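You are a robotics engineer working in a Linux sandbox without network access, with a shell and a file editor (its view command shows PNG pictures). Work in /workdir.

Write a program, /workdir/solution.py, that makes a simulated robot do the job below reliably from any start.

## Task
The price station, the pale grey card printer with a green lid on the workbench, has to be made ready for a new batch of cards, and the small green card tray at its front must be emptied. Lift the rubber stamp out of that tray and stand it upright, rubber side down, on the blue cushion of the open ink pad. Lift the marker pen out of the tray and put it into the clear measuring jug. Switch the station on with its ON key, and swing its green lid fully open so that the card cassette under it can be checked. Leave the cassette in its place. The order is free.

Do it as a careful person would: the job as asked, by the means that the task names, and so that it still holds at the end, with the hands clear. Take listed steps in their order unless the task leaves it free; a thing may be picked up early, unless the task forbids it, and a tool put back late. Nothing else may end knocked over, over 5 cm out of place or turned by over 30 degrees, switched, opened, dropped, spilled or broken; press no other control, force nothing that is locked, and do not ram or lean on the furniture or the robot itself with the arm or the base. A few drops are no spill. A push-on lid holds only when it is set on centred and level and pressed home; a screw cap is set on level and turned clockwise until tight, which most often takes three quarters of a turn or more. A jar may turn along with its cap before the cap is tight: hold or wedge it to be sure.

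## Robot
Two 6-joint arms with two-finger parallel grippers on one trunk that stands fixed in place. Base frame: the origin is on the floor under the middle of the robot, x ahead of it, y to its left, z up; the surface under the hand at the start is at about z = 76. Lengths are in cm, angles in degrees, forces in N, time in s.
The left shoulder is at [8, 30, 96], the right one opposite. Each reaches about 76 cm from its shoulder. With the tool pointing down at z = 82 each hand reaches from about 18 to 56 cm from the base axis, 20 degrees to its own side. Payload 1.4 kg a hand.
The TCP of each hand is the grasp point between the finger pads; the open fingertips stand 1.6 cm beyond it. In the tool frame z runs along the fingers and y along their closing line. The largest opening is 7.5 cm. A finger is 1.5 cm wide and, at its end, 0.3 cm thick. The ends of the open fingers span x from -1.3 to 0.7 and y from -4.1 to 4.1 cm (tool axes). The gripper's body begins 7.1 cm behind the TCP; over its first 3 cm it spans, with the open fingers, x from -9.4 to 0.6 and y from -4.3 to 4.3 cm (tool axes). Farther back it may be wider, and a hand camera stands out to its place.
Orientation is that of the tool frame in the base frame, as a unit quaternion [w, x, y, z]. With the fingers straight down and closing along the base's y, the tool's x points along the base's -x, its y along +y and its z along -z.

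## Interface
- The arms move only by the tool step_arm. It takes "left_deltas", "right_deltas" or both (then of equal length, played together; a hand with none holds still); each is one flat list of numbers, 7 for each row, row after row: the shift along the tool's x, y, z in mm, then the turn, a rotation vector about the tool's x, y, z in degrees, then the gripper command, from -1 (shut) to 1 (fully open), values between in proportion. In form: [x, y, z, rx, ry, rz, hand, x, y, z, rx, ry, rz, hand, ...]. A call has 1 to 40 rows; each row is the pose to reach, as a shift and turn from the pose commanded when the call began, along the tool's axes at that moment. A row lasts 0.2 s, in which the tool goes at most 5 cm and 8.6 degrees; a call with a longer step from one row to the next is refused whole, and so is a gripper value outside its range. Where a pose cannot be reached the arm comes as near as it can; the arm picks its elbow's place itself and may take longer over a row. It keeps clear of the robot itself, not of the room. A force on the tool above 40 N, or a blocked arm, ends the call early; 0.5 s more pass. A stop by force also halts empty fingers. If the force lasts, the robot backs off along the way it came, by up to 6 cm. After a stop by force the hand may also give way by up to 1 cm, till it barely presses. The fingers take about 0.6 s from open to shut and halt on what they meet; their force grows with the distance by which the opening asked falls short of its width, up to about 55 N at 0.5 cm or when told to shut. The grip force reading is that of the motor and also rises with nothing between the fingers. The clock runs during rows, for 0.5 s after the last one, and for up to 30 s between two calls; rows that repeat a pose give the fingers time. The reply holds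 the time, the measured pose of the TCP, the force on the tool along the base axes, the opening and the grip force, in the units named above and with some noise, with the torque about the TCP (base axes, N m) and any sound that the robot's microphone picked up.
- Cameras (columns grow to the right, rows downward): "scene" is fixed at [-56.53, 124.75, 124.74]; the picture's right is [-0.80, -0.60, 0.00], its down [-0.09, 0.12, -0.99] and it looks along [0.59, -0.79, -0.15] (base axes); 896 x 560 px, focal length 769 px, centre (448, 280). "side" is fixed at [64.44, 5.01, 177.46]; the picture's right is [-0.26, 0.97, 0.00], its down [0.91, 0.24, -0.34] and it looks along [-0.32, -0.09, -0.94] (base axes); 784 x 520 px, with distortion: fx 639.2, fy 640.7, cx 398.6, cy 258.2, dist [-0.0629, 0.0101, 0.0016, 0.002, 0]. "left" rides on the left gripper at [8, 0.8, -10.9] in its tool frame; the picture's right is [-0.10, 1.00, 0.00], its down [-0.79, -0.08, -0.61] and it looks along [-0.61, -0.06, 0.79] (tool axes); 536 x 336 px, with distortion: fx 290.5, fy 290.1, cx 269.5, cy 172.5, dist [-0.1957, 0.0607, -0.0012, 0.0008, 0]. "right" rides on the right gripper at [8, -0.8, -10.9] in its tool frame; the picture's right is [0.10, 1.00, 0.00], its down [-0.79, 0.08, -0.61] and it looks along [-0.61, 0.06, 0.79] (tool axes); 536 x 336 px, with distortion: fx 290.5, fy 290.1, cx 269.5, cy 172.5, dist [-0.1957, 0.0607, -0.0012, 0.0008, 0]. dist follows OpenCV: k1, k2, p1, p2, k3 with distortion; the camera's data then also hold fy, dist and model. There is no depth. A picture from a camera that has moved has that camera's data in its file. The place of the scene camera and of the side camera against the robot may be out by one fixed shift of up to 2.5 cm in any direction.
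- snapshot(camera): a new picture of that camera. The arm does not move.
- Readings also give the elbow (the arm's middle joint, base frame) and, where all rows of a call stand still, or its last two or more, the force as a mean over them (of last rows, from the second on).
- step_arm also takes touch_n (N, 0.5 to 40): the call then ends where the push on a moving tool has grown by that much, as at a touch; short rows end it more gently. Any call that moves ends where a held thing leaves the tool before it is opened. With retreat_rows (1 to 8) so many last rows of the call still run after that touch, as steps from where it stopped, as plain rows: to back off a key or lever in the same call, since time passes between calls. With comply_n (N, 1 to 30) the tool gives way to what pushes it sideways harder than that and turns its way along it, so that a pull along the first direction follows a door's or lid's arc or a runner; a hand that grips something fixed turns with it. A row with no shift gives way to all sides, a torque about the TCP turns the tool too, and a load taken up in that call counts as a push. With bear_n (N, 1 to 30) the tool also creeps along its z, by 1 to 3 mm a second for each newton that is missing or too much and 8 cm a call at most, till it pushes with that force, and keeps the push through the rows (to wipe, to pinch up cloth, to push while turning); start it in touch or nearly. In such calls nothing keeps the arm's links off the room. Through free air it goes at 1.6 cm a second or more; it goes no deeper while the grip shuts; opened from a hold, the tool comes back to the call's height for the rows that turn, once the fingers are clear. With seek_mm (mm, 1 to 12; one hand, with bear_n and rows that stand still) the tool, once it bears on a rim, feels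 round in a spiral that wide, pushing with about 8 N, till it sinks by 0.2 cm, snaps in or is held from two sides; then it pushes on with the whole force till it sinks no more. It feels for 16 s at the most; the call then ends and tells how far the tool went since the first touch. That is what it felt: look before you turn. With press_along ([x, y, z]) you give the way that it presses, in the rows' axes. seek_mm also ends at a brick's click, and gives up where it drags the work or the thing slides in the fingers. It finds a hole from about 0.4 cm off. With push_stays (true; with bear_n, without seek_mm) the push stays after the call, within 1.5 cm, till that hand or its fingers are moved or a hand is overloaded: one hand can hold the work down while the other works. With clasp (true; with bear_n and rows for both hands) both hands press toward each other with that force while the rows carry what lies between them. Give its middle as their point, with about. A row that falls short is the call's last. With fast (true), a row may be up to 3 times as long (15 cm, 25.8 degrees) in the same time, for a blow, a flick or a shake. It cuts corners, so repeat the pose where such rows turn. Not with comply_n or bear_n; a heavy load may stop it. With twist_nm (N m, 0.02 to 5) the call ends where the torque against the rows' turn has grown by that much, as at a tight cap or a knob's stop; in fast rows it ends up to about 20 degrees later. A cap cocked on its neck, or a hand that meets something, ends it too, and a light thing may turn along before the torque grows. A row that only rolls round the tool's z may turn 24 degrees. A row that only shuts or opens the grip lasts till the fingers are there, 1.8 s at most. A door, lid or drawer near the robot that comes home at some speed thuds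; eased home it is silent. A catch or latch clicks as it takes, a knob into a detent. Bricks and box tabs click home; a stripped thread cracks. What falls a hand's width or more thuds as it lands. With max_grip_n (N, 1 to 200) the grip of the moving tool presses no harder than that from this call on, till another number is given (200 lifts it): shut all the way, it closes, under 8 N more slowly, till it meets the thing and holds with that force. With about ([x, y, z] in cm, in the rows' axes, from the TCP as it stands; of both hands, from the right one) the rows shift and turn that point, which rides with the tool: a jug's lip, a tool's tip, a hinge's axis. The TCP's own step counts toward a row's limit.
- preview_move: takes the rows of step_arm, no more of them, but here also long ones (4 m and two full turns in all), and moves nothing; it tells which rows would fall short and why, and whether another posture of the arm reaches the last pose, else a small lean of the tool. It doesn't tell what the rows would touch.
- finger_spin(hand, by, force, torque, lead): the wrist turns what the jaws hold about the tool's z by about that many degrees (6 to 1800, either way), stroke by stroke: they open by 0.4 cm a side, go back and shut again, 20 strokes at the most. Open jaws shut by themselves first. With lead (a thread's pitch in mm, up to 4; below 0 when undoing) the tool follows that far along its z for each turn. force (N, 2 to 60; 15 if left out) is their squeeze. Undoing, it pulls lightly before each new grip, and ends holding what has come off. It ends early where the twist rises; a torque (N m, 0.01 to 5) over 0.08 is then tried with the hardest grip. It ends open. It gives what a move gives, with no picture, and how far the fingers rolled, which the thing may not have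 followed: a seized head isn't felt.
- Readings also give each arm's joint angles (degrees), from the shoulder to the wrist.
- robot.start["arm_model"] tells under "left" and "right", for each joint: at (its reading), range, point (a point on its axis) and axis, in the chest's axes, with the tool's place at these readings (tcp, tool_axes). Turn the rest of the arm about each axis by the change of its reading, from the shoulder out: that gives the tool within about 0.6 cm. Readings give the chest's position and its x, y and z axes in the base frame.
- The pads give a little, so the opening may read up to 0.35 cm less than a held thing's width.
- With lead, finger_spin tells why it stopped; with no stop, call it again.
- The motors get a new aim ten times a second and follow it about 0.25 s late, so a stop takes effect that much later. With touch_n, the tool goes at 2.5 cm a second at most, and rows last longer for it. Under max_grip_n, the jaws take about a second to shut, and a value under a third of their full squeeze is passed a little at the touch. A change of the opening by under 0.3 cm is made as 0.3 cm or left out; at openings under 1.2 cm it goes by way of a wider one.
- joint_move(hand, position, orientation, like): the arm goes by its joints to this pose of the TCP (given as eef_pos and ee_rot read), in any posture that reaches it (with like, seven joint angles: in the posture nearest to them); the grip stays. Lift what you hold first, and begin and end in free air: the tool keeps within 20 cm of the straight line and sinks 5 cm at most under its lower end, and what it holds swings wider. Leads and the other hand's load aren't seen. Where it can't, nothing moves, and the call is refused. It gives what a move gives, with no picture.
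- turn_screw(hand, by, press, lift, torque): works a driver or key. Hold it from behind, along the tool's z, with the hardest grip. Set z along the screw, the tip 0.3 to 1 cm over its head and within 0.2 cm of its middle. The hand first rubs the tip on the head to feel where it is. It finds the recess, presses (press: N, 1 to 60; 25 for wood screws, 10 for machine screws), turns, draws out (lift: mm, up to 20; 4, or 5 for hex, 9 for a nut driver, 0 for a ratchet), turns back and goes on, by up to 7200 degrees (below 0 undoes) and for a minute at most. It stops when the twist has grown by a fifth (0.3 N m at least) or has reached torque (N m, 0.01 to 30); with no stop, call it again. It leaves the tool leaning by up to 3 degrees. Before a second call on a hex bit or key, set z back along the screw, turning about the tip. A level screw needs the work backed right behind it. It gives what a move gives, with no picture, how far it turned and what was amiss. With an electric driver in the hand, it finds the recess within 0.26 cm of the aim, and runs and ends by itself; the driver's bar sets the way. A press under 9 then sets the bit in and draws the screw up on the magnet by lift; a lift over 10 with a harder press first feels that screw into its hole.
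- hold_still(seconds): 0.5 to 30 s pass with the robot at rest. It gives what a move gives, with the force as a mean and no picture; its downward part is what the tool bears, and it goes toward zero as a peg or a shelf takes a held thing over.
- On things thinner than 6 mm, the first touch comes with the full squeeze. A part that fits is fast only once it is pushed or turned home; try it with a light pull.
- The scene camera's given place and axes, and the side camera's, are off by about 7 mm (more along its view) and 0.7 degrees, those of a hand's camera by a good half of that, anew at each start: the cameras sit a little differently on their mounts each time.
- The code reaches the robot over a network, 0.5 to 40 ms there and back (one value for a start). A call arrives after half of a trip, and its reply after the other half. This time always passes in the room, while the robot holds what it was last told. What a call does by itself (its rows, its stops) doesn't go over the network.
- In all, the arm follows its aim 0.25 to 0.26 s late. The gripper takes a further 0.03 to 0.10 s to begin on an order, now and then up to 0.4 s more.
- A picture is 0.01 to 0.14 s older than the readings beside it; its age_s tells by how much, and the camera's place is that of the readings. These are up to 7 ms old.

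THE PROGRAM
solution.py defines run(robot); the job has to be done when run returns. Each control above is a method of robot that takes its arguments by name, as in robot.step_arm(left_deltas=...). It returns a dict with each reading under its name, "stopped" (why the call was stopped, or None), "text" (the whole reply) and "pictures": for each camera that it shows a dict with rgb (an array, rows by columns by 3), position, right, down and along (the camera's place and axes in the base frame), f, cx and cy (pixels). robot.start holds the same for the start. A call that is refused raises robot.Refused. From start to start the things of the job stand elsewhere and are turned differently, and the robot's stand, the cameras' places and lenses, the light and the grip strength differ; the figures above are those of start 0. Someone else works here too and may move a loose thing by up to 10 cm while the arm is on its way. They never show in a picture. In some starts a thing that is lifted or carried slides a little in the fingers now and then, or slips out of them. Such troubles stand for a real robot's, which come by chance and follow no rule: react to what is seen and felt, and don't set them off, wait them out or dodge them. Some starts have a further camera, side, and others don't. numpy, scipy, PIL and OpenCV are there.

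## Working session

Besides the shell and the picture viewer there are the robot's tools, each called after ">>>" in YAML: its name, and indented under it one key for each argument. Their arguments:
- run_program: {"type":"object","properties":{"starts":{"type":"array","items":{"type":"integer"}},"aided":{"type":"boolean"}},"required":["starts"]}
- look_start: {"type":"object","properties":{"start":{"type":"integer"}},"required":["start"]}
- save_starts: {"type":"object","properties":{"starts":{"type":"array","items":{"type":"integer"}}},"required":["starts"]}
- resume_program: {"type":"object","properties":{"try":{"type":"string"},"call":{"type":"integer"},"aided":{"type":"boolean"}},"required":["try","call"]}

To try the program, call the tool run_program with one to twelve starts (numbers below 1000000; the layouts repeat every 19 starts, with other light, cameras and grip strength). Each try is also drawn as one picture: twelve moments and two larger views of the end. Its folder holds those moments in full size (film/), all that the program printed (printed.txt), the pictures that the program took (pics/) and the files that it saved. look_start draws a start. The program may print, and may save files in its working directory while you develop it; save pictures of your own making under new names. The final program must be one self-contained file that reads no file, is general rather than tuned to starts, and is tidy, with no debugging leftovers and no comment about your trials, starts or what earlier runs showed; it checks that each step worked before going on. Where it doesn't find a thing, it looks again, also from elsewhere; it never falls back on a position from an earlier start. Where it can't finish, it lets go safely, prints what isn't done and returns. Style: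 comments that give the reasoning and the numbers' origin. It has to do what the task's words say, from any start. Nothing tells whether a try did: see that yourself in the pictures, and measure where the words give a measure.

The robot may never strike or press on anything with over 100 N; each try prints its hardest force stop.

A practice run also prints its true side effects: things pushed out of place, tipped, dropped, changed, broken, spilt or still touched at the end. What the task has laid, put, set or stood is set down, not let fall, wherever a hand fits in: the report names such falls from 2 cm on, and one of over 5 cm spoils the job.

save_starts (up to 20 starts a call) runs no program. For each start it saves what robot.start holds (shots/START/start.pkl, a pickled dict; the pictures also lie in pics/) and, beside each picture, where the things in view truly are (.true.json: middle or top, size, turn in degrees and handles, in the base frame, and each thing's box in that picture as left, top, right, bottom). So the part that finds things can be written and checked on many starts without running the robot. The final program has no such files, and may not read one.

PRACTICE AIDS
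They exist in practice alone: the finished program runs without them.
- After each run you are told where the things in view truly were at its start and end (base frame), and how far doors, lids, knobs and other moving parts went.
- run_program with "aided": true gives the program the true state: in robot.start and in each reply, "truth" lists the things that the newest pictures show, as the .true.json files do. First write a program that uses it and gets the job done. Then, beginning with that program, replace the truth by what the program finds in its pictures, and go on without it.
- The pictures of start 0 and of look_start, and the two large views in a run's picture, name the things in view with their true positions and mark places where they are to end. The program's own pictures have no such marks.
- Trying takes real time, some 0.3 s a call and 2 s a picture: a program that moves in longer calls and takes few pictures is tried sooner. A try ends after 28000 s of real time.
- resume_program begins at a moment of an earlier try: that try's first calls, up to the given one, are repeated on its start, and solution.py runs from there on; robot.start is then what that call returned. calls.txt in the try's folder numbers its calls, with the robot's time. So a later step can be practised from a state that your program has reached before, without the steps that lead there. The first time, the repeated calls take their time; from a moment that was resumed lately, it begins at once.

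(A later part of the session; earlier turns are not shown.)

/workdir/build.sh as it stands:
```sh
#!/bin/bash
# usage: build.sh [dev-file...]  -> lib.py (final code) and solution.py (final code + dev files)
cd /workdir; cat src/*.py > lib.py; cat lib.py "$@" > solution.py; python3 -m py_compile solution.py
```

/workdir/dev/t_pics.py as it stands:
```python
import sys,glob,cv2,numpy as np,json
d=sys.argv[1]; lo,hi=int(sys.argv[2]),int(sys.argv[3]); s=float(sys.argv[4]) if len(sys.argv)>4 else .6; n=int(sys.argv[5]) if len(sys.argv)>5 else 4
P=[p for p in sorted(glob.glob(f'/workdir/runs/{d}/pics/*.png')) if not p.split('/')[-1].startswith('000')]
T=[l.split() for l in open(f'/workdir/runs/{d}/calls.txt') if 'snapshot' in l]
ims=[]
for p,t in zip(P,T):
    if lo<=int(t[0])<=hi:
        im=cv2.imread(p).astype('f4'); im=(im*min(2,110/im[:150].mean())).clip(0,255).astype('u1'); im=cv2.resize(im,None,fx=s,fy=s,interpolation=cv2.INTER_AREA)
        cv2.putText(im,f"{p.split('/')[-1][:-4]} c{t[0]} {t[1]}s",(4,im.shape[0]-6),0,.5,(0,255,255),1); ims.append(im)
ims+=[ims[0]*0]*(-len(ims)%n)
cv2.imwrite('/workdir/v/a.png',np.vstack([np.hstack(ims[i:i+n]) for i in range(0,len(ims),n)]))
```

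>>> run_program:
  starts: [3001,3002,3003,3004,3005,3006,3007,3008,3009,3010,3011,3012]

```text
start 3001: the program ran to its end; ended at 400 s after 209 calls; force stops 0; side effects: none; picture: runs/049_start3001/film.png
truly, at the start (base frame, cm): rubber stamp middle [44.0, -19.5, 82.3], turned 0.0 degrees; pad top [22.0, 20.5, 77.4], turned -153.0 degrees; marker pen middle [41.0, -13.8, 79.3], turned 0.0 degrees; measuring jug middle [51.9, 6.3, 83.2], turned 108.0 degrees; price station power key middle [50.2, -11.0, 88.6], slid to -0.0 (shut 0.0, open 0.2); price station lid middle [57.0, -17.0, 89.7], turned to -0.0 degrees (shut 0.0, open 92.0); price station print key middle [50.2, -23.0, 88.6], slid to -0.0 (shut 0.0, open 0.2); sponge middle [47.0, 38.0, 77.6]; card cassette middle [58.0, -17.0, 87.5], turned -90.0 degrees; ink pad middle [23.7, 17.3, 76.8], turned -153.0 degrees; price station middle [54.3, -16.9, 85.2], turned -90.0 degrees; returns card middle [50.0, 50.0, 76.0], turned -5.0 degrees; price station plug middle [72.8, -32.5, 84.8], turned -90.0 degrees; price station cord middle [70.7, -28.1, 77.5]; kitchen scale middle [54.0, 66.0, 76.9], turned -90.0 degrees; cleaning cloth middle [73.9, 10.6, 76.1], its own corners [[61.4, 23.7, 76.1], [60.5, 0.0, 76.3], [84.8, -1.4, 76.1], [85.7, 22.3, 76.2]], 100% lying open
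truly, at the end (base frame, cm): rubber stamp middle [22.5, 20.5, 81.3], turned 27.0 degrees; pad top [22.0, 20.5, 77.4], turned -153.0 degrees; marker pen middle [52.1, 5.3, 81.9], turned -111.0 degrees; measuring jug middle [51.9, 6.3, 83.2], turned 108.0 degrees; price station power key middle [50.2, -11.0, 88.6], slid to -0.0 (shut 0.0, open 0.2); price station lid middle [62.0, -17.0, 94.5], turned to 92.0 degrees (shut 0.0, open 92.0); returns card middle [50.0, 50.0, 76.0], turned -5.0 degrees; sponge middle [47.0, 38.0, 77.6]; price station print key middle [50.2, -23.0, 88.6], slid to -0.0 (shut 0.0, open 0.2)
truly, parts that move: price station power key slides from 0 (shut) to 2 (open) mm: -0 at the start, -0 to -0 on the way, -0 at the end; price station lid turns from 0 (shut) to 92 (open) degrees: -0 at the start, -0 to 92 on the way, 92 at the end; price station print key slides from 0 (shut) to 2 (open) mm: -0 at the start, -0 to -0 on the way, -0 at the end; kitchen scale tare button slides from 0 (shut) to 2 (open) mm: -0 at the start, -0 to -0 on the way, -0 at the end
Done: the pen is in the jug, the stamp is on the ink pad, the station is on and its lid is open.

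start 3002: the program ran to its end; ended at 382 s after 204 calls; force stops 0; side effects: none; picture: runs/049_start3002/film.png
truly, at the start (base frame, cm): rubber stamp middle [49.0, -14.5, 82.3], turned 0.0 degrees; pad top [30.2, 5.0, 77.4], turned 30.0 degrees; marker pen middle [46.0, -8.8, 79.3], turned 0.0 degrees; measuring jug middle [53.5, 13.9, 83.2], turned -77.0 degrees; price station power key middle [55.2, -6.0, 88.6], slid to -0.0 (shut 0.0, open 0.2); price station lid middle [62.0, -12.0, 89.7], turned to -0.0 degrees (shut 0.0, open 92.0); price station print key middle [55.2, -18.0, 88.6], slid to -0.0 (shut 0.0, open 0.2); sponge middle [52.0, 43.0, 77.6]; ink pad middle [28.4, 8.1, 76.8], turned 30.0 degrees; card cassette middle [63.0, -12.0, 87.5], turned -90.0 degrees; price station middle [59.3, -11.9, 85.2], turned -90.0 degrees; returns card middle [55.0, 55.0, 76.0], turned -5.0 degrees; price station plug middle [77.8, -27.5, 84.8], turned -90.0 degrees; price station cord middle [75.7, -23.1, 77.5]; kitchen scale tare button middle [50.4, 65.5, 77.9], slid to -0.0 (shut 0.0, open 0.2); cleaning cloth middle [78.9, 15.6, 76.1], its own corners [[66.4, 28.7, 76.1], [65.5, 5.0, 76.3], [89.8, 3.6, 76.1], [90.7, 27.3, 76.2]], 100% lying open
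truly, at the end (base frame, cm): rubber stamp middle [30.0, 4.7, 81.3], turned 30.0 degrees; pad top [30.2, 5.0, 77.4], turned 30.0 degrees; marker pen middle [53.8, 15.3, 81.9], turned 118.0 degrees; measuring jug middle [53.5, 13.9, 83.2], turned -77.0 degrees; price station power key middle [55.2, -6.0, 88.6], slid to -0.0 (shut 0.0, open 0.2); price station lid middle [67.0, -12.0, 94.5], turned to 92.0 degrees (shut 0.0, open 92.0); kitchen scale tare button middle [50.4, 65.5, 77.9], slid to -0.0 (shut 0.0, open 0.2); sponge middle [52.0, 43.0, 77.6]; returns card middle [55.0, 55.0, 76.0], turned -5.0 degrees
truly, parts that move: price station power key slides from 0 (shut) to 2 (open) mm: -0 at the start, -0 to -0 on the way, -0 at the end; price station lid turns from 0 (shut) to 92 (open) degrees: -0 at the start, -0 to 92 on the way, 92 at the end; price station print key slides from 0 (shut) to 2 (open) mm: -0 at the start, -0 to -0 on the way, -0 at the end; kitchen scale tare button slides from 0 (shut) to 2 (open) mm: -0 at the start, -0 to -0 on the way, -0 at the end
Done: the pen is in the jug, the stamp is on the ink pad, the station is on and its lid is open.

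start 3003: the program ran to its end; ended at 502 s after 269 calls; force stops 0; side effects: none; picture: runs/049_start3003/film.png
truly, at the start (base frame, cm): rubber stamp middle [49.0, -9.5, 82.3], turned 0.0 degrees; pad top [32.1, 13.0, 77.4], turned 72.0 degrees; marker pen middle [46.0, -3.8, 79.3], turned 0.0 degrees; measuring jug middle [52.0, 33.0, 83.2], turned 150.0 degrees; price station power key middle [55.2, -1.0, 88.6], slid to -0.0 (shut 0.0, open 0.2); price station lid middle [62.0, -7.0, 89.7], turned to -0.0 degrees (shut 0.0, open 92.0); ink pad middle [28.6, 14.1, 76.8], turned 72.0 degrees; price station print key middle [55.2, -13.0, 88.6], slid to -0.0 (shut 0.0, open 0.2); sponge middle [52.0, 48.0, 77.6]; price station middle [59.3, -6.9, 85.2], turned -90.0 degrees; returns card middle [55.0, 60.0, 76.0], turned -5.0 degrees; price station plug middle [77.8, -22.5, 84.8], turned -90.0 degrees; price station cord middle [75.7, -18.1, 77.5]; cleaning cloth middle [78.9, 20.6, 76.1], its own corners [[66.4, 33.7, 76.1], [65.5, 10.0, 76.3], [89.8, 8.6, 76.1], [90.7, 32.3, 76.2]], 100% lying open
truly, at the end (base frame, cm): rubber stamp middle [32.0, 13.2, 81.3], turned 72.0 degrees; pad top [32.1, 13.0, 77.4], turned 72.0 degrees; marker pen middle [54.0, 32.2, 81.6], turned -35.0 degrees; measuring jug middle [52.1, 33.0, 83.2], turned 150.0 degrees; price station power key middle [55.2, -1.0, 88.6], slid to -0.0 (shut 0.0, open 0.2); price station lid middle [67.0, -7.0, 94.5], turned to 92.0 degrees (shut 0.0, open 92.0); sponge middle [52.0, 48.0, 77.6]; returns card middle [55.0, 60.0, 76.0], turned -5.0 degrees
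truly, parts that move: price station power key slides from 0 (shut) to 2 (open) mm: -0 at the start, -0 to -0 on the way, -0 at the end; price station lid turns from 0 (shut) to 92 (open) degrees: -0 at the start, -0 to 92 on the way, 92 at the end; price station print key slides from 0 (shut) to 2 (open) mm: -0 at the start, -0 to -0 on the way, -0 at the end; kitchen scale tare button slides from 0 (shut) to 2 (open) mm: -0 at the start, -0 to -0 on the way, -0 at the end
Not done: could not open the lid, because 4 tries did not bring it about.

start 3004: the program ran to its end; ended at 381 s after 207 calls; force stops 0; side effects: none; picture: runs/049_start3004/film.png
truly, at the start (base frame, cm): rubber stamp middle [49.0, -14.5, 82.3], turned 0.0 degrees; pad top [29.5, 22.4, 77.4], turned 139.0 degrees; marker pen middle [46.0, -8.8, 79.3], turned 0.0 degrees; measuring jug middle [49.8, 27.3, 83.2], turned 46.0 degrees; price station power key middle [55.2, -6.0, 88.6], slid to -0.0 (shut 0.0, open 0.2); price station lid middle [62.0, -12.0, 89.7], turned to -0.0 degrees (shut 0.0, open 92.0); ink pad middle [27.1, 19.7, 76.8], turned 139.0 degrees; price station print key middle [55.2, -18.0, 88.6], slid to -0.0 (shut 0.0, open 0.2); sponge middle [52.0, 43.0, 77.6]; price station middle [59.3, -11.9, 85.2], turned -90.0 degrees; returns card middle [55.0, 55.0, 76.0], turned -5.0 degrees; price station plug middle [77.8, -27.5, 84.8], turned -90.0 degrees; price station cord middle [75.7, -23.1, 77.5]; kitchen scale tare button middle [50.4, 65.5, 77.9], slid to -0.0 (shut 0.0, open 0.2)
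truly, at the end (base frame, cm): rubber stamp middle [29.5, 22.3, 81.3], turned 139.0 degrees; pad top [29.5, 22.4, 77.4], turned 139.0 degrees; marker pen middle [49.0, 25.9, 81.9], turned -70.0 degrees; measuring jug middle [49.8, 27.2, 83.2], turned 46.0 degrees; price station power key middle [55.2, -6.0, 88.6], slid to -0.0 (shut 0.0, open 0.2); price station lid middle [67.0, -12.0, 94.5], turned to 92.0 degrees (shut 0.0, open 92.0); kitchen scale tare button middle [50.4, 65.5, 77.9], slid to -0.0 (shut 0.0, open 0.2); sponge middle [52.0, 43.0, 77.6]; returns card middle [55.0, 55.0, 76.0], turned -5.0 degrees; ink pad middle [27.1, 19.7, 76.8], turned 139.0 degrees
truly, parts that move: price station power key slides from 0 (shut) to 2 (open) mm: -0 at the start, -0 to -0 on the way, -0 at the end; price station lid turns from 0 (shut) to 92 (open) degrees: -0 at the start, -0 to 92 on the way, 92 at the end; price station print key slides from 0 (shut) to 2 (open) mm: -0 at the start, -0 to -0 on the way, -0 at the end; kitchen scale tare button slides from 0 (shut) to 2 (open) mm: -0 at the start, -0 to -0 on the way, -0 at the end
Done: the pen is in the jug, the stamp is on the ink pad, the station is on and its lid is open.

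start 3005: the program ran to its end; ended at 329 s after 179 calls; force stops 0; side effects: none; picture: runs/049_start3005/film.png
truly, at the start (base frame, cm): rubber stamp middle [49.0, -14.5, 82.3], turned 0.0 degrees; pad top [30.8, -4.4, 77.4], turned 6.0 degrees; marker pen middle [46.0, -8.8, 79.3], turned 0.0 degrees; measuring jug middle [42.4, 22.4, 83.2], turned -11.0 degrees; price station power key middle [55.2, -6.0, 88.6], slid to -0.0 (shut 0.0, open 0.2); price station lid middle [62.0, -12.0, 89.7], turned to -0.0 degrees (shut 0.0, open 92.0); price station print key middle [55.2, -18.0, 88.6], slid to -0.0 (shut 0.0, open 0.2); sponge middle [52.0, 43.0, 77.6]; price station middle [59.3, -11.9, 85.2], turned -90.0 degrees; ink pad middle [30.4, -0.8, 76.8], turned 6.0 degrees; returns card middle [55.0, 55.0, 76.0], turned -5.0 degrees; price station plug middle [77.8, -27.5, 84.8], turned -90.0 degrees; price station cord middle [75.7, -23.1, 77.5]; kitchen scale tare button middle [50.4, 65.5, 77.9], slid to -0.0 (shut 0.0, open 0.2); cleaning cloth middle [78.9, 15.6, 76.1], its own corners [[66.4, 28.7, 76.1], [65.5, 5.0, 76.3], [89.8, 3.6, 76.1], [90.7, 27.3, 76.2]], 100% lying open
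truly, at the end (base frame, cm): rubber stamp middle [30.9, -4.1, 81.3], turned 5.0 degrees; pad top [30.8, -4.4, 77.4], turned 6.0 degrees; marker pen middle [41.3, 22.6, 81.9], turned -13.0 degrees; measuring jug middle [42.4, 22.4, 83.2], turned -11.0 degrees; price station power key middle [55.2, -6.0, 88.6], slid to -0.0 (shut 0.0, open 0.2); price station lid middle [67.0, -12.0, 94.5], turned to 92.0 degrees (shut 0.0, open 92.0); kitchen scale tare button middle [50.4, 65.5, 77.9], slid to -0.0 (shut 0.0, open 0.2); sponge middle [52.0, 43.0, 77.6]; returns card middle [55.0, 55.0, 76.0], turned -5.0 degrees
truly, parts that move: price station power key slides from 0 (shut) to 2 (open) mm: -0 at the start, -0 to -0 on the way, -0 at the end; price station lid turns from 0 (shut) to 92 (open) degrees: -0 at the start, -0 to 92 on the way, 92 at the end; price station print key slides from 0 (shut) to 2 (open) mm: -0 at the start, -0 to -0 on the way, -0 at the end; kitchen scale tare button slides from 0 (shut) to 2 (open) mm: -0 at the start, -0 to -0 on the way, -0 at the end
Done: the pen is in the jug, the stamp is on the ink pad, the station is on and its lid is open.

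start 3006: the program ran to its end; ended at 517 s after 263 calls; force stops 0; side effects: none; picture: runs/049_start3006/film.png
truly, at the start (base frame, cm): rubber stamp middle [49.0, -9.5, 82.3], turned 0.0 degrees; pad top [30.9, 34.2, 77.4], turned 169.0 degrees; marker pen middle [46.0, -3.8, 79.3], turned 0.0 degrees; measuring jug middle [53.7, 30.3, 83.2], turned -4.0 degrees; price station power key middle [55.2, -1.0, 88.6], slid to -0.0 (shut 0.0, open 0.2); price station lid middle [62.0, -7.0, 89.7], turned to -0.0 degrees (shut 0.0, open 92.0); ink pad middle [30.2, 30.6, 76.8], turned 169.0 degrees; price station print key middle [55.2, -13.0, 88.6], slid to -0.0 (shut 0.0, open 0.2); sponge middle [52.0, 48.0, 77.6]; price station middle [59.3, -6.9, 85.2], turned -90.0 degrees; returns card middle [55.0, 60.0, 76.0], turned -5.0 degrees; price station plug middle [77.8, -22.5, 84.8], turned -90.0 degrees; price station cord middle [75.7, -18.1, 77.5]; cleaning cloth middle [78.9, 20.6, 76.1], its own corners [[66.4, 33.7, 76.1], [65.5, 10.0, 76.3], [89.8, 8.6, 76.1], [90.7, 32.3, 76.2]], 100% lying open; kitchen scale tare button middle [50.4, 70.5, 77.9], slid to -0.0 (shut 0.0, open 0.2)
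truly, at the end (base frame, cm): rubber stamp middle [31.0, 34.4, 81.3], turned -21.0 degrees; pad top [30.9, 34.2, 77.4], turned 169.0 degrees; marker pen middle [53.0, 30.6, 82.1], turned 108.0 degrees; measuring jug middle [53.6, 30.5, 83.2], turned -4.0 degrees; price station power key middle [55.2, -1.0, 88.6], slid to -0.0 (shut 0.0, open 0.2); price station lid middle [67.0, -7.0, 94.5], turned to 92.0 degrees (shut 0.0, open 92.0); ink pad middle [30.2, 30.6, 76.8], turned 169.0 degrees; sponge middle [52.0, 48.0, 77.6]; kitchen scale tare button middle [50.4, 70.5, 77.9], slid to -0.0 (shut 0.0, open 0.2); returns card middle [55.0, 60.0, 76.0], turned -5.0 degrees
truly, parts that move: price station power key slides from 0 (shut) to 2 (open) mm: -0 at the start, -0 to -0 on the way, -0 at the end; price station lid turns from 0 (shut) to 92 (open) degrees: -0 at the start, -0 to 92 on the way, 92 at the end; price station print key slides from 0 (shut) to 2 (open) mm: -0 at the start, -0 to -0 on the way, -0 at the end; kitchen scale tare button slides from 0 (shut) to 2 (open) mm: -0 at the start, -0 to -0 on the way, -0 at the end
Looking again: the left arm was stopped: stopped in row 5 (left hand): the held thing left the tool; the commanded pose is now the measured one.
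Looking again: the left arm was stopped: stopped in row 6 (left hand): the held thing left the tool; the commanded pose is now the measured one.
Done: the pen is in the jug, the stamp is on the ink pad, the station is on and its lid is open.

start 3007: the program ran to its end; ended at 404 s after 212 calls; force stops 0; side effects: none; picture: runs/049_start3007/film.png
truly, at the start (base frame, cm): rubber stamp middle [54.0, -19.5, 82.3], turned 0.0 degrees; pad top [31.1, 13.1, 77.4], turned -75.0 degrees; marker pen middle [51.0, -13.8, 79.3], turned 0.0 degrees; measuring jug middle [58.3, 12.9, 83.2], turned -25.0 degrees; price station power key middle [60.2, -11.0, 88.6], slid to -0.0 (shut 0.0, open 0.2); price station lid middle [67.0, -17.0, 89.7], turned to -0.0 degrees (shut 0.0, open 92.0); ink pad middle [34.6, 14.1, 76.8], turned -75.0 degrees; sponge middle [57.0, 38.0, 77.6]; price station print key middle [60.2, -23.0, 88.6], slid to -0.0 (shut 0.0, open 0.2); returns card middle [60.0, 50.0, 76.0], turned -5.0 degrees; price station middle [64.3, -16.9, 85.2], turned -90.0 degrees; kitchen scale tare button middle [55.4, 60.5, 77.9], slid to -0.0 (shut 0.0, open 0.2); price station plug middle [82.8, -32.5, 84.8], turned -90.0 degrees; price station cord middle [80.7, -28.1, 77.5]; kitchen scale middle [64.0, 66.0, 76.9], turned -90.0 degrees
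truly, at the end (base frame, cm): rubber stamp middle [31.1, 13.2, 81.3], turned 104.0 degrees; pad top [31.1, 13.1, 77.4], turned -75.0 degrees; marker pen middle [49.5, 12.7, 81.9], turned 115.0 degrees; measuring jug middle [50.6, 12.3, 83.2], turned -27.0 degrees; price station power key middle [60.3, -11.0, 88.6], slid to -0.0 (shut 0.0, open 0.2); price station lid middle [72.1, -17.0, 94.5], turned to 92.0 degrees (shut 0.0, open 92.0); kitchen scale tare button middle [55.4, 60.5, 77.9], slid to -0.0 (shut 0.0, open 0.2); sponge middle [57.0, 38.0, 77.6]
truly, parts that move: price station power key slides from 0 (shut) to 2 (open) mm: -0 at the start, -0 to -0 on the way, -0 at the end; price station lid turns from 0 (shut) to 92 (open) degrees: -0 at the start, -0 to 92 on the way, 92 at the end; price station print key slides from 0 (shut) to 2 (open) mm: -0 at the start, -0 to -0 on the way, -0 at the end; kitchen scale tare button slides from 0 (shut) to 2 (open) mm: -0 at the start, -0 to -0 on the way, -0 at the end; middle workbench drawer slides from 0 (shut) to 475 (open) mm: 0 at the start, 0 to 0 on the way, 0 at the end; right workbench drawer slides from 0 (shut) to 475 (open) mm: 0 at the start, 0 to 0 on the way, 0 at the end
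Done: the pen is in the jug, the stamp is on the ink pad, the station is on and its lid is open.

start 3008: the program ran to its end; ended at 342 s after 190 calls; force stops 0; side effects: none; picture: runs/049_start3008/film.png
truly, at the start (base frame, cm): rubber stamp middle [49.0, -19.5, 82.3], turned 0.0 degrees; pad top [34.0, -6.1, 77.4], turned 92.0 degrees; marker pen middle [46.0, -13.8, 79.3], turned 0.0 degrees; measuring jug middle [50.1, 7.7, 83.2], turned 1.0 degrees; price station power key middle [55.2, -11.0, 88.6], slid to -0.0 (shut 0.0, open 0.2); price station lid middle [62.0, -17.0, 89.7], turned to -0.0 degrees (shut 0.0, open 92.0); price station print key middle [55.2, -23.0, 88.6], slid to -0.0 (shut 0.0, open 0.2); sponge middle [52.0, 38.0, 77.6]; ink pad middle [30.4, -6.2, 76.8], turned 92.0 degrees; price station middle [59.3, -16.9, 85.2], turned -90.0 degrees; returns card middle [55.0, 50.0, 76.0], turned -5.0 degrees; kitchen scale tare button middle [50.4, 60.5, 77.9], slid to -0.0 (shut 0.0, open 0.2); price station plug middle [77.8, -32.5, 84.8], turned -90.0 degrees; price station cord middle [75.7, -28.1, 77.5]; kitchen scale middle [59.0, 66.0, 76.9], turned -90.0 degrees
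truly, at the end (base frame, cm): rubber stamp middle [34.3, -6.5, 81.3], turned 91.0 degrees; pad top [34.0, -6.1, 77.4], turned 92.0 degrees; marker pen middle [48.8, 7.5, 81.9], turned 114.0 degrees; measuring jug middle [50.1, 7.7, 83.2], turned 1.0 degrees; price station power key middle [55.2, -11.0, 88.6], slid to -0.0 (shut 0.0, open 0.2); price station lid middle [67.0, -17.0, 94.5], turned to 92.0 degrees (shut 0.0, open 92.0); kitchen scale tare button middle [50.4, 60.5, 77.9], slid to -0.0 (shut 0.0, open 0.2); returns card middle [55.0, 50.0, 76.0], turned -5.0 degrees; sponge middle [52.0, 38.0, 77.6]
truly, parts that move: price station power key slides from 0 (shut) to 2 (open) mm: -0 at the start, -0 to -0 on the way, -0 at the end; price station lid turns from 0 (shut) to 92 (open) degrees: -0 at the start, -0 to 92 on the way, 92 at the end; price station print key slides from 0 (shut) to 2 (open) mm: -0 at the start, -0 to -0 on the way, -0 at the end; kitchen scale tare button slides from 0 (shut) to 2 (open) mm: -0 at the start, -0 to -0 on the way, -0 at the end; right workbench drawer slides from 0 (shut) to 475 (open) mm: 0 at the start, 0 to 0 on the way, 0 at the end
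Done: the pen is in the jug, the stamp is on the ink pad, the station is on and its lid is open.

start 3009: the program ran to its end; ended at 359 s after 194 calls; force stops 0; side effects: none; picture: runs/049_start3009/film.png
truly, at the start (base frame, cm): rubber stamp middle [49.0, -14.5, 82.3], turned 0.0 degrees; pad top [33.0, 22.8, 77.4], turned 31.0 degrees; marker pen middle [46.0, -8.8, 79.3], turned 0.0 degrees; measuring jug middle [51.8, 30.5, 83.2], turned 6.0 degrees; price station power key middle [55.2, -6.0, 88.6], slid to -0.0 (shut 0.0, open 0.2); price station lid middle [62.0, -12.0, 89.7], turned to -0.0 degrees (shut 0.0, open 92.0); ink pad middle [31.1, 25.9, 76.8], turned 31.0 degrees; price station print key middle [55.2, -18.0, 88.6], slid to -0.0 (shut 0.0, open 0.2); sponge middle [52.0, 43.0, 77.6]; price station middle [59.3, -11.9, 85.2], turned -90.0 degrees; returns card middle [55.0, 55.0, 76.0], turned -5.0 degrees; price station plug middle [77.8, -27.5, 84.8], turned -90.0 degrees; price station cord middle [75.7, -23.1, 77.5]; cleaning cloth middle [78.9, 15.6, 76.1], its own corners [[66.4, 28.7, 76.1], [65.5, 5.0, 76.3], [89.8, 3.6, 76.1], [90.7, 27.3, 76.2]], 100% lying open
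truly, at the end (base frame, cm): rubber stamp middle [32.7, 22.7, 81.3], turned 31.0 degrees; pad top [33.0, 22.8, 77.4], turned 31.0 degrees; marker pen middle [51.8, 29.6, 82.7], turned -33.0 degrees; measuring jug middle [51.8, 30.5, 83.2], turned 6.0 degrees; price station power key middle [55.2, -6.0, 88.6], slid to -0.0 (shut 0.0, open 0.2); price station lid middle [67.0, -12.0, 94.5], turned to 92.0 degrees (shut 0.0, open 92.0); sponge middle [52.0, 43.0, 77.6]; ink pad middle [31.1, 25.9, 76.8], turned 31.0 degrees; returns card middle [55.0, 55.0, 76.0], turned -5.0 degrees
truly, parts that move: price station power key slides from 0 (shut) to 2 (open) mm: -0 at the start, -0 to -0 on the way, -0 at the end; price station lid turns from 0 (shut) to 92 (open) degrees: -0 at the start, -0 to 92 on the way, 92 at the end; price station print key slides from 0 (shut) to 2 (open) mm: -0 at the start, -0 to -0 on the way, -0 at the end; kitchen scale tare button slides from 0 (shut) to 2 (open) mm: -0 at the start, -0 to -0 on the way, -0 at the end
Done: the pen is in the jug, the stamp is on the ink pad, the station is on and its lid is open.

start 3010: the program ran to its end; ended at 376 s after 197 calls; force stops 0; side effects: none; picture: runs/049_start3010/film.png
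truly, at the start (base frame, cm): rubber stamp middle [54.0, -14.5, 82.3], turned 0.0 degrees; pad top [32.3, 19.6, 77.4], turned -136.0 degrees; marker pen middle [51.0, -8.8, 79.3], turned 0.0 degrees; measuring jug middle [64.0, 23.5, 83.2], turned 87.0 degrees; price station power key middle [60.2, -6.0, 88.6], slid to -0.0 (shut 0.0, open 0.2); price station lid middle [67.0, -12.0, 89.7], turned to -0.0 degrees (shut 0.0, open 92.0); ink pad middle [34.8, 17.0, 76.8], turned -136.0 degrees; price station print key middle [60.2, -18.0, 88.6], slid to -0.0 (shut 0.0, open 0.2); sponge middle [57.0, 43.0, 77.6]; returns card middle [60.0, 55.0, 76.0], turned -5.0 degrees; price station middle [64.3, -11.9, 85.2], turned -90.0 degrees; kitchen scale tare button middle [55.4, 65.5, 77.9], slid to -0.0 (shut 0.0, open 0.2); price station plug middle [82.8, -27.5, 84.8], turned -90.0 degrees; price station cord middle [80.7, -23.1, 77.5]
truly, at the end (base frame, cm): rubber stamp middle [32.5, 19.8, 81.3], turned 44.0 degrees; pad top [32.3, 19.6, 77.4], turned -136.0 degrees; marker pen middle [64.2, 22.2, 81.9], turned -8.0 degrees; measuring jug middle [64.0, 23.5, 83.2], turned 87.0 degrees; price station power key middle [60.2, -6.0, 88.6], slid to -0.0 (shut 0.0, open 0.2); price station lid middle [72.0, -12.0, 94.5], turned to 92.0 degrees (shut 0.0, open 92.0); kitchen scale tare button middle [55.4, 65.5, 77.9], slid to -0.0 (shut 0.0, open 0.2); sponge middle [57.0, 43.0, 77.6]
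truly, parts that move: price station power key slides from 0 (shut) to 2 (open) mm: -0 at the start, -0 to -0 on the way, -0 at the end; price station lid turns from 0 (shut) to 92 (open) degrees: -0 at the start, -0 to 92 on the way, 92 at the end; price station print key slides from 0 (shut) to 2 (open) mm: -0 at the start, -0 to -0 on the way, -0 at the end; kitchen scale tare button slides from 0 (shut) to 2 (open) mm: -0 at the start, -0 to -0 on the way, -0 at the end; right workbench drawer slides from 0 (shut) to 475 (open) mm: 0 at the start, 0 to 0 on the way, 0 at the end; middle workbench drawer slides from 0 (shut) to 475 (open) mm: 0 at the start, 0 to 0 on the way, 0 at the end
Done: the pen is in the jug, the stamp is on the ink pad, the station is on and its lid is open.

start 3011: the program ran to its end; ended at 470 s after 228 calls; force stops 0; side effects: none; picture: runs/049_start3011/film.png
truly, at the start (base frame, cm): rubber stamp middle [49.0, -19.5, 82.3], turned 0.0 degrees; pad top [29.9, 25.0, 77.4], turned -180.0 degrees; marker pen middle [46.0, -13.8, 79.3], turned 0.0 degrees; measuring jug middle [52.8, 11.6, 83.2], turned -2.0 degrees; price station power key middle [55.2, -11.0, 88.6], slid to -0.0 (shut 0.0, open 0.2); price station lid middle [62.0, -17.0, 89.7], turned to -0.0 degrees (shut 0.0, open 92.0); ink pad middle [29.9, 21.4, 76.8], turned -180.0 degrees; price station print key middle [55.2, -23.0, 88.6], slid to -0.0 (shut 0.0, open 0.2); sponge middle [52.0, 38.0, 77.6]; returns card middle [55.0, 50.0, 76.0], turned -5.0 degrees; price station middle [59.3, -16.9, 85.2], turned -90.0 degrees; kitchen scale tare button middle [50.4, 60.5, 77.9], slid to -0.0 (shut 0.0, open 0.2); price station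 cord middle [75.7, -28.1, 77.5]; kitchen scale middle [59.0, 66.0, 76.9], turned -90.0 degrees
truly, at the end (base frame, cm): rubber stamp middle [29.9, 25.2, 81.3], turned 11.0 degrees; pad top [29.9, 25.0, 77.4], turned -179.0 degrees; marker pen middle [51.9, 11.6, 81.9], turned 120.0 degrees; measuring jug middle [52.8, 11.6, 83.2], turned -2.0 degrees; price station power key middle [55.3, -11.0, 88.6], slid to -0.0 (shut 0.0, open 0.2); price station lid middle [67.0, -17.0, 94.5], turned to 92.0 degrees (shut 0.0, open 92.0); kitchen scale tare button middle [50.4, 60.5, 77.9], slid to -0.0 (shut 0.0, open 0.2); ink pad middle [29.9, 21.4, 76.8], turned -179.0 degrees; sponge middle [52.0, 38.0, 77.6]; returns card middle [55.0, 50.0, 76.0], turned -5.0 degrees
truly, parts that move: price station power key slides from 0 (shut) to 2 (open) mm: -0 at the start, -0 to -0 on the way, -0 at the end; price station lid turns from 0 (shut) to 92 (open) degrees: -0 at the start, -0 to 92 on the way, 92 at the end; price station print key slides from 0 (shut) to 2 (open) mm: -0 at the start, -0 to -0 on the way, -0 at the end; kitchen scale tare button slides from 0 (shut) to 2 (open) mm: -0 at the start, -0 to -0 on the way, -0 at the end
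Looking again: the marker pen is not under the hand.
Looking again: the left arm was stopped: stopped in row 7 (left hand): the held thing left the tool; the commanded pose is now the measured one.
Done: the pen is in the jug, the stamp is on the ink pad, the station is on and its lid is open.

start 3012: the program ran to its end; ended at 358 s after 196 calls; force stops 0; side effects: none; picture: runs/049_start3012/film.png
truly, at the start (base frame, cm): rubber stamp middle [49.0, -19.5, 82.3], turned 0.0 degrees; pad top [37.4, 19.5, 77.4], turned 98.0 degrees; marker pen middle [46.0, -13.8, 79.3], turned 0.0 degrees; measuring jug middle [53.8, 19.0, 83.2], turned -67.0 degrees; price station power key middle [55.2, -11.0, 88.6], slid to -0.0 (shut 0.0, open 0.2); price station lid middle [62.0, -17.0, 89.7], turned to -0.0 degrees (shut 0.0, open 92.0); ink pad middle [33.8, 19.0, 76.8], turned 98.0 degrees; price station print key middle [55.2, -23.0, 88.6], slid to -0.0 (shut 0.0, open 0.2); sponge middle [52.0, 38.0, 77.6]; card cassette middle [63.0, -17.0, 87.5], turned -90.0 degrees; returns card middle [55.0, 50.0, 76.0], turned -5.0 degrees; price station middle [59.3, -16.9, 85.2], turned -90.0 degrees; kitchen scale tare button middle [50.4, 60.5, 77.9], slid to -0.0 (shut 0.0, open 0.2); price station plug middle [77.8, -32.5, 84.8], turned -90.0 degrees; price station cord middle [75.7, -28.1, 77.5]; kitchen scale middle [59.0, 66.0, 76.9], turned -90.0 degrees
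truly, at the end (base frame, cm): rubber stamp middle [37.1, 19.5, 81.3], turned 97.0 degrees; pad top [37.4, 19.5, 77.4], turned 98.0 degrees; marker pen middle [53.4, 19.9, 81.9], turned -20.0 degrees; measuring jug middle [53.8, 19.0, 83.2], turned -67.0 degrees; price station power key middle [55.2, -11.0, 88.6], slid to -0.0 (shut 0.0, open 0.2); price station lid middle [67.0, -17.0, 94.5], turned to 92.0 degrees (shut 0.0, open 92.0); kitchen scale tare button middle [50.4, 60.5, 77.9], slid to -0.0 (shut 0.0, open 0.2); sponge middle [52.0, 38.0, 77.6]; returns card middle [55.0, 50.0, 76.0], turned -5.0 degrees; ink pad middle [33.8, 19.0, 76.8], turned 98.0 degrees
truly, parts that move: price station power key slides from 0 (shut) to 2 (open) mm: -0 at the start, -0 to -0 on the way, -0 at the end; price station lid turns from 0 (shut) to 92 (open) degrees: -0 at the start, -0 to 92 on the way, 92 at the end; price station print key slides from 0 (shut) to 2 (open) mm: -0 at the start, -0 to -0 on the way, -0 at the end; kitchen scale tare button slides from 0 (shut) to 2 (open) mm: -0 at the start, -0 to -0 on the way, -0 at the end
Done: the pen is in the jug, the stamp is on the ink pad, the station is on and its lid is open.
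```

```bash
cd /workdir/dev; python3 t_pics.py 049_start3003 150 270 0.7 4; sed -n 150,270p ../runs/049_start3003/calls.txt | grep snapshot | tr '\n' ';'; cat ../src/20_vision.py
```

```text
156 308.0 s snapshot;161 324.3 s snapshot;167 334.4 s snapshot;170 337.6 s snapshot;174 344.4 s snapshot;192 373.4 s snapshot;196 380.1 s snapshot;214 408.7 s snapshot;218 415.4 s snapshot;237 444.9 s snapshot;241 451.8 s snapshot;261 482.2 s snapshot;265 492.8 s snapshot;268 497.5 s snapshot;

# --------------------------------------------------------------------------------------------------
# Seeing: outlines of known shapes are fitted to the edges in a picture
# --------------------------------------------------------------------------------------------------
# A shade weighs the relative changes of red, green and blue.  A step in it across an outline then
# does not depend on the exposure or on the colour cast.
DARK = (-0.3, -0.5, -0.2)
WHITE = (0.0, 0.0, 1.0)  # wood, green plastic and red all reflect little blue
RED = (1.0, -1.0, 0.0)
WARM = (1.0, 0.0, -1.0)
COOL = (-1.0, 0.0, 1.0)
GREEN = (-0.7, 1.0, -0.3)
BLUE = (-0.5, 0.0, 1.0)  # sets blue off from black as well as from wood

# A thing is a list of convex parts, each with the shade in which it exceeds its surroundings and
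# the least step in that shade that counts as its edge.
Part = namedtuple("Part", "points shade step")
Outline = namedtuple("Outline", "points tangents weights steps")
Fit = namedtuple("Fit", "pose share length")  # how much of the visible outline was found, and how many cm
SPACING = 0.3  # between the points of an outline


class View:
    """A picture with the pose of its camera (x to the right, y down, z along the view)."""

    def __init__(self, picture, camera, bench=1.0):
        self.camera = camera
        self.focal = np.array([picture["f"], picture.get("fy", picture["f"])])
        self.centre = np.array([picture["cx"], picture["cy"]])
        self.dist = np.array(picture.get("dist", [0.0] * 5), float)
        rgb = cv2.GaussianBlur(picture["rgb"].astype(np.float32), (0, 0), 0.7)
        # The added tenth of the mean keeps the grain of black areas from turning into colour.
        self.rgb = ((rgb + 0.1 * rgb.mean() + 1) / bench).astype(np.float32)
        self.clear = np.ones(rgb.shape[:2], np.uint8)

    def project(self, points):
        """Pixels of points, by OpenCV's lens model, which only holds near the picture."""
        local = self.camera.inverse(points)
        x, y = np.moveaxis(np.clip(local[..., :2] / np.maximum(local[..., 2:], 1), -1.5, 1.5), -1, 0)
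        k1, k2, p1, p2, k3 = self.dist
        r = x * x + y * y
        gain = 1 + r * (k1 + r * (k2 + r * k3))
        bent = (x * gain + 2 * p1 * x * y + p2 * (r + 2 * x * x), y * gain + p1 * (r + 2 * y * y) + 2 * p2 * x * y)
        return np.stack(bent, -1) * self.focal + self.centre

    def onto(self, pixel, height):
        """Where a pixel's ray meets a level plane, or None if it does not point down to it."""
        flat = cv2.undistortPoints(((pixel - self.centre) / self.focal)[None, None], np.eye(3), self.dist)
        ray = self.camera.R @ np.append(flat, 1)
        return self.camera.p + ray * (height - self.camera.p[2]) / ray[2] if ray[2] < -0.2 else None

    def hide(self, points, margin=4):
        """Leave out what lies behind a convex body, and `margin` pixels round it."""
        hull = cv2.convexHull(self.project(points).round().astype(np.int32))
        cv2.fillConvexPoly(self.clear, hull, 0)
        cv2.polylines(self.clear, [hull], True, 0, 2 * margin)

    def only(self, mask):
        """A copy that leaves out all but the inside of a mask."""
        other = copy.copy(self)
        other.clear = self.clear & cv2.erode(mask.astype(np.uint8), np.ones((5, 5)))
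        return other

    def shows(self, points):
        u, v = np.moveaxis(self.project(points).round().astype(int), -1, 0)
        rows, columns = self.clear.shape
        inside = (u > 2) & (u < columns - 3) & (v > 2) & (v < rows - 3) & (self.camera.inverse(points)[..., 2] > 3)
        return inside & (self.clear[v.clip(0, rows - 1), u.clip(0, columns - 1)] > 0)

    def colours(self, pixels):
        """Colours at a two-dimensional array of pixels."""
        return cv2.remap(self.rgb, pixels.astype(np.float32), None, cv2.INTER_LINEAR, borderMode=cv2.BORDER_REPLICATE)

    def blobs(self, test):
        """Middles of the largest patches whose log colours pass test(red, green, blue)."""
        mask = cv2.morphologyEx(test(*cv2.split(np.log(self.rgb))) * self.clear, cv2.MORPH_OPEN, np.ones((2, 2)))
        mask = cv2.morphologyEx(mask, cv2.MORPH_CLOSE, np.ones((5, 5)))
        _, _, stats, middles = cv2.connectedComponentsWithStats(mask)
        areas = stats[1:, cv2.CC_STAT_AREA]
        return [middles[1 + i] for i in np.argsort(-areas)[:12] if areas[i] >= 30]

    def outline(self, parts, pose, spacing=SPACING):
        """Points every `spacing` cm along the parts' outlines, less those that another part covers."""
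        def flat(points):
            local = self.camera.inverse(pose(points))
            return local[:, :2] / np.maximum(local[:, 2:], 1)

        rings = [part.points[cv2.convexHull(flat(part.points).astype(np.float32), returnPoints=False).ravel()]
                 for part in parts]
        polygons = [flat(ring) for ring in rings]
        ranges = [norm(pose(part.points.mean(0)) - self.camera.p) for part in parts]
        pieces = []
        for i, (part, ring) in enumerate(zip(parts, rings)):
            sides = np.roll(ring, -1, 0) - ring
            lengths = norm(sides) + 1e-9
            ends = np.cumsum(lengths)
            along = np.arange(spacing / 2, ends[-1], spacing)
            side = np.searchsorted(ends, along)
            tangents = sides[side] / lengths[side, None]
            points = ring[side] + tangents * (along - ends[side] + lengths[side])[:, None]
            spots, keep = flat(points), np.ones(len(points), bool)
            for j, polygon in enumerate(polygons):
                if j != i and (ranges[j] < ranges[i] or parts[j].shade == part.shade):
                    way, to_spot = np.roll(polygon, -1, 0) - polygon, spots[:, None] - polygon
                    keep &= (way[:, 0] * to_spot[..., 1] - way[:, 1] * to_spot[..., 0]).min(1) < 0
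            count = keep.sum()
            pieces.append((points[keep], tangents[keep], np.tile(part.shade, (count, 1)), np.full(count, part.step)))
        return Outline(*map(np.concatenate, zip(*pieces)))

    def inward(self, outline, pose):
        """The outline's pixels, and unit vectors from them into the part."""
        pixels = self.project(pose(outline.points))
        way = self.project(pose(outline.points + 0.01 * outline.tangents)) - pixels
        return pixels, way[:, ::-1] * (-1, 1) / (norm(way)[:, None] + 1e-9)

    def edges(self, parts, pose, reach):
        """The best edge within `reach` pixels across each visible outline point.

        Gives the points, the edges' pixels, the normals and whether an edge was there at all.
        """
        outline = self.outline(parts, pose)
        outline = Outline(*(field[self.shows(pose(outline.points))] for field in outline))
        pixels, normals = self.inward(outline, pose)
        if not len(pixels):
            return outline.points, pixels, normals, np.zeros(0, bool)
        offsets = np.arange(-reach - 2, reach + 2.1, 0.5)
        line = pixels[:, None] + offsets[:, None] * normals[:, None]
        beside = normals[:, None, ::-1] * (1, -1)
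        colours = sum(self.colours(line + k * beside) for k in (-1, 0, 1)) / 3
        profile = np.einsum("nkc,nc->nk", colours, outline.weights / colours.mean(1))
        rise = profile[:, 6:] - profile[:, :-6]  # over 3 pixels, about the width of the blur
        before, here, after = rise[:, :-2], rise[:, 1:-1], rise[:, 2:]
        offsets = offsets[4:-4]
        peak = (here >= before) & (here > after) & (here > outline.steps[:, None])
        best = (peak * here * np.exp(-0.5 * (offsets / reach) ** 2)).argmax(1)
        pick = np.arange(len(best)), best
        fine = 0.25 * (before - after)[pick] / np.minimum((before - 2 * here + after)[pick], -1e-6)
        return outline.points, pixels + (offsets[best] + fine.clip(-0.5, 0.5))[:, None] * normals, normals, peak[pick]

    def contrast(self, parts, pose, shifts, depth):
        """For each shift of a thing: how well the shades `depth` cm inside and outside of it agree."""
        outline = self.outline(parts, pose, spacing=0.7)
        points = pose(outline.points) + shifts[:, None]
        across = self.inward(outline, pose)[1] * depth * self.focal[0] / norm(pose.p - self.camera.p)
        pixels, shown = self.project(points), self.shows(points)
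        ratios = self.colours(pixels + across) / self.colours(pixels - across)
        rise = np.einsum("snc,nc->sn", np.log(ratios), outline.weights)
        return ((rise / (2 * outline.steps)).clip(-1, 1) * shown).mean(1)


def fit(view, parts, guess, slack, reach=10, pivot=None):
    """Pull a thing's outline onto the edges in a view, searching ever less far.

    `slack` is how far the guess may be off: cm along x, y, z and degrees about them.  These are the
    axes of `pivot`, or else the base's axes at the thing's origin.
    """
    def placed(change):
        return pivot @ Pose(change[:3], turn(change[3:])) @ pivot.inverse @ guess

    def misses(change):
        return ((view.project(placed(change)(points)) - pixels) * normals).sum(1)[there]

    pivot = pivot or Pose(guess.p)
    change, stiffness = np.zeros(6), np.diag(1 / np.square(slack))
    for reach in np.geomspace(reach, 2, 9).round():
        points, pixels, normals, there = view.edges(parts, placed(change), reach)
        miss, width = misses(change), max(0.6, reach / 4)
        slopes = np.stack([(misses(change + 0.01 * unit) - miss) / 0.01 for unit in np.eye(6)], 1)
        step = np.zeros(6)
        for _ in range(6):  # Cauchy weights, so that other things' edges do not pull
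            weighted = slopes.T / (width ** 2 + (miss + slopes @ step) ** 2) / 4
            step = -np.linalg.solve(weighted @ slopes + stiffness, weighted @ miss + stiffness @ change)
        change = change + step
    hits = (abs(misses(change)) < 1.2).sum()
    return Fit(placed(change), hits / max(len(points), 1), SPACING * hits)


def best(fits):
    return max(fits, key=lambda seen: seen.share ** 2 * seen.length)


def search(view, parts, guesses, slack, spread=0.7, depth=0.5):
    """Fit the most promising of many guesses, each tried up to `spread` cm to all sides."""
    line = np.arange(-spread, spread + 0.01, 1.4 * depth)
    shifts = np.array(list(itertools.product(line, line, [0])))
    ranked = []
    for guess in guesses:
        scores = view.contrast(parts, guess, shifts, depth)
        ranked.append((scores.max(), guess.moved(shifts[scores.argmax()])))
    ranked.sort(key=lambda entry: -entry[0])
    return [fit(view, parts, guess, slack) for _, guess in ranked[:6]]
```

View /workdir/v/a.png

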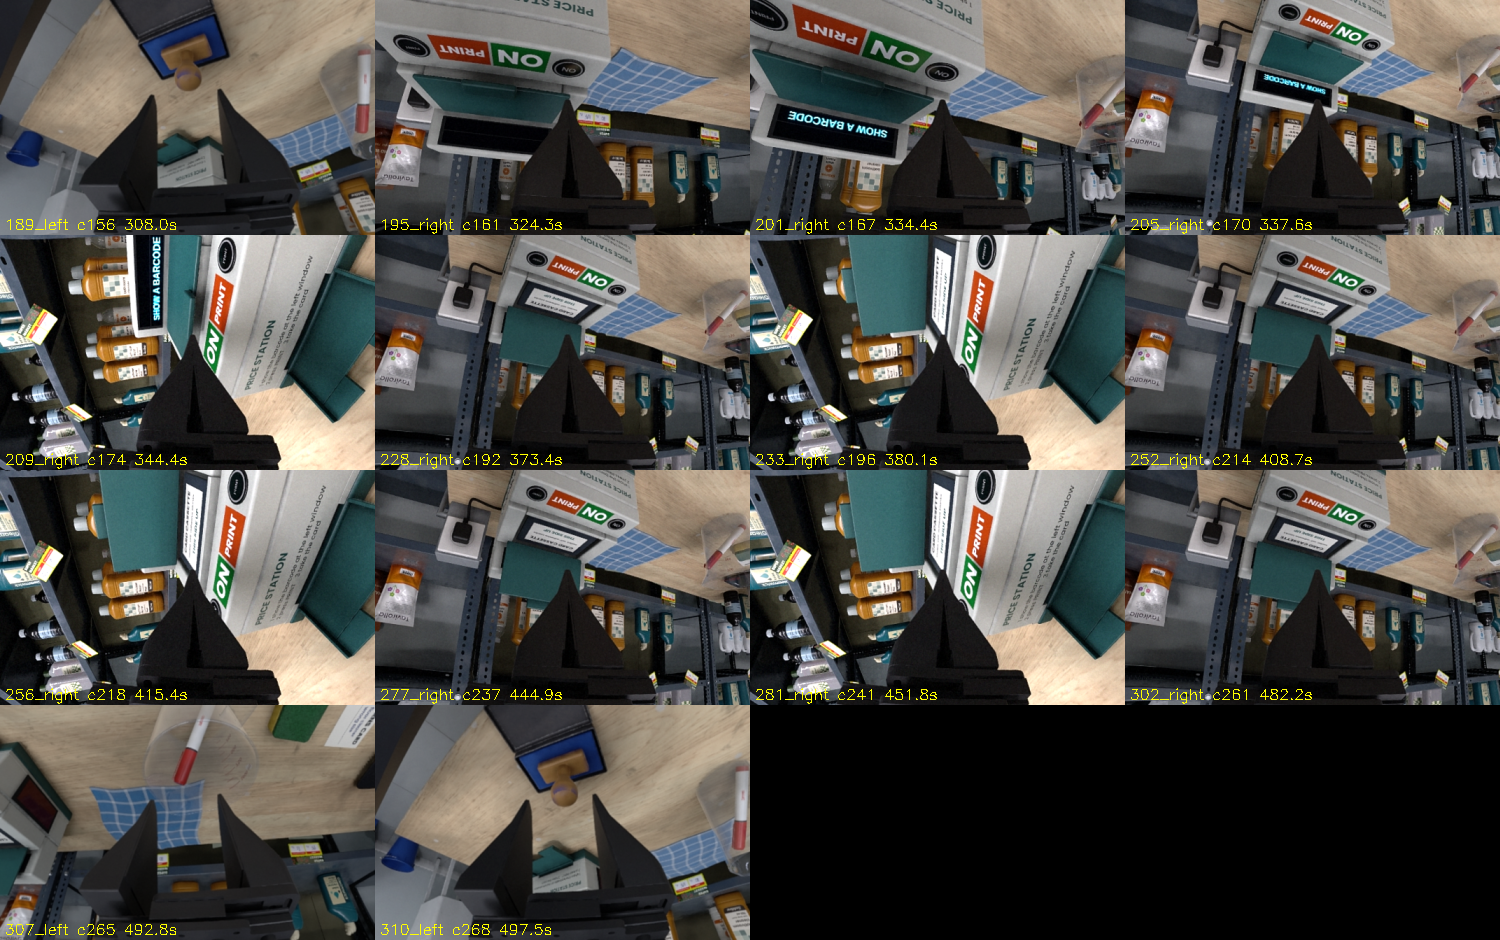

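```bash
cd /workdir; cp solution.py solution_final_c.py; cat dev/trace.py; ./build.sh dev/log.py dev/trace.py; ls runs/*/log.pkl | wc -l
```

```text
# ---- development tracing
def _wrap(cls, name, after):
    f = getattr(cls, name)
    def g(s, *a, **k):
        r = f(s, *a, **k); after(s, r, *a, **k); return r
    setattr(cls, name, g)
def _n(s): return s.left.robot.n
def _f(a): return ' '.join('%.1f' % x for x in a)
VERB = []
def _note(*a): VERB.append(' '.join(map(str, a)))
_wrap(Mover, 'spot', lambda s, r, t, v: _note(_n(s), 'spot', t.name, 'v%d' % getattr(v, 'index', -1), r, r and _f([*s.where[t].p, s.where[t].yaw, lean(s.where[t])])))
_wrap(Mover, 'plan', lambda s, r, t, g: _note(_n(s), 'plan', t.name, '%.2f' % r.worth, r.arm.hand, _f(r.grip.p), r.stop and _f([*r.stop.final.p, r.stop.final.yaw])))
_wrap(Mover, 'take', lambda s, r, t, arm, g: _note(_n(s), 'took', t.name, arm.opening))
_wrap(Mover, 'check_load', lambda s, r, arm: _note(_n(s), 'load', _f(arm.load.grip.p), _f(turn_of(arm.load.grip.R)), arm.opening))
_wrap(Mover, 'lower', lambda s, r, arm, g: _note(_n(s), 'lowered', _f(g.final.p), g.cost))
_wrap(Mover, 'arrived', lambda s, r, t, g: _note(_n(s), 'arrived', t.name, r, _f((s.where[g].inverse @ s.where[t]).p)))
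_wrap(Job, 'note_station', lambda s, r, v: _note(_n(s), 'station v%d' % v.index, _f([*s.station.p, s.station.yaw])))
_wrap(Job, 'switched_on', lambda s, r: _note(_n(s), 'on', r, s.presses))
_wrap(Job, 'lid_is_open', lambda s, r: _note(_n(s), 'lid', r))
_wrap(Job, 'raise_lid', lambda s, r: _note(_n(s), 'raised'))
_wrap(Bench, 'calibrate', lambda s, r: _note(_n(s), 'calibrated', _f([*s.station.p, s.station.yaw]), _f(s.left.errors), '|', _f(s.right.errors)))
_print = print
def print(*a, **k): _note(*a); _print(*a, **k)
_run = run
def _body(robot):
    try: _run(robot)
    finally: open('trace.txt', 'w').write('\n'.join(VERB) + '\n'); _print('presses', BENCH[0].presses)
run = _logged(_body)
85
```

>>> run_program:
  starts: [3003]

```text
start 3003: the program ran to its end; ended at 484 s after 260 calls; force stops 0; side effects: none; picture: runs/050_start3003/film.png
truly, at the start (base frame, cm): rubber stamp middle [49.0, -9.5, 82.3], turned 0.0 degrees; pad top [32.1, 13.0, 77.4], turned 72.0 degrees; marker pen middle [46.0, -3.8, 79.3], turned 0.0 degrees; measuring jug middle [52.0, 33.0, 83.2], turned 150.0 degrees; price station power key middle [55.2, -1.0, 88.6], slid to -0.0 (shut 0.0, open 0.2); price station lid middle [62.0, -7.0, 89.7], turned to -0.0 degrees (shut 0.0, open 92.0); ink pad middle [28.6, 14.1, 76.8], turned 72.0 degrees; price station print key middle [55.2, -13.0, 88.6], slid to -0.0 (shut 0.0, open 0.2); sponge middle [52.0, 48.0, 77.6]; price station middle [59.3, -6.9, 85.2], turned -90.0 degrees; returns card middle [55.0, 60.0, 76.0], turned -5.0 degrees; price station plug middle [77.8, -22.5, 84.8], turned -90.0 degrees; price station cord middle [75.7, -18.1, 77.5]; cleaning cloth middle [78.9, 20.6, 76.1], its own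 corners [[66.4, 33.7, 76.1], [65.5, 10.0, 76.3], [89.8, 8.6, 76.1], [90.7, 32.3, 76.2]], 100% lying open
truly, at the end (base frame, cm): rubber stamp middle [31.8, 13.0, 81.3], turned 72.0 degrees; pad top [32.1, 13.0, 77.4], turned 72.0 degrees; marker pen middle [47.1, 31.2, 81.8], turned -55.0 degrees; measuring jug middle [45.5, 32.2, 83.2], turned 150.0 degrees; price station power key middle [55.2, -1.0, 88.6], slid to -0.0 (shut 0.0, open 0.2); price station lid middle [67.0, -7.0, 94.5], turned to 92.0 degrees (shut 0.0, open 92.0); sponge middle [52.0, 48.0, 77.6]; returns card middle [55.0, 60.0, 76.0], turned -5.0 degrees
truly, parts that move: price station power key slides from 0 (shut) to 2 (open) mm: -0 at the start, -0 to -0 on the way, -0 at the end; price station lid turns from 0 (shut) to 92 (open) degrees: -0 at the start, -0 to 92 on the way, 92 at the end; price station print key slides from 0 (shut) to 2 (open) mm: -0 at the start, -0 to -0 on the way, -0 at the end; kitchen scale tare button slides from 0 (shut) to 2 (open) mm: -0 at the start, -0 to -0 on the way, -0 at the end
Not done: could not open the lid, because 4 tries did not bring it about.
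presses 1
calls 260 views 40 real s 482 cpu 27
```

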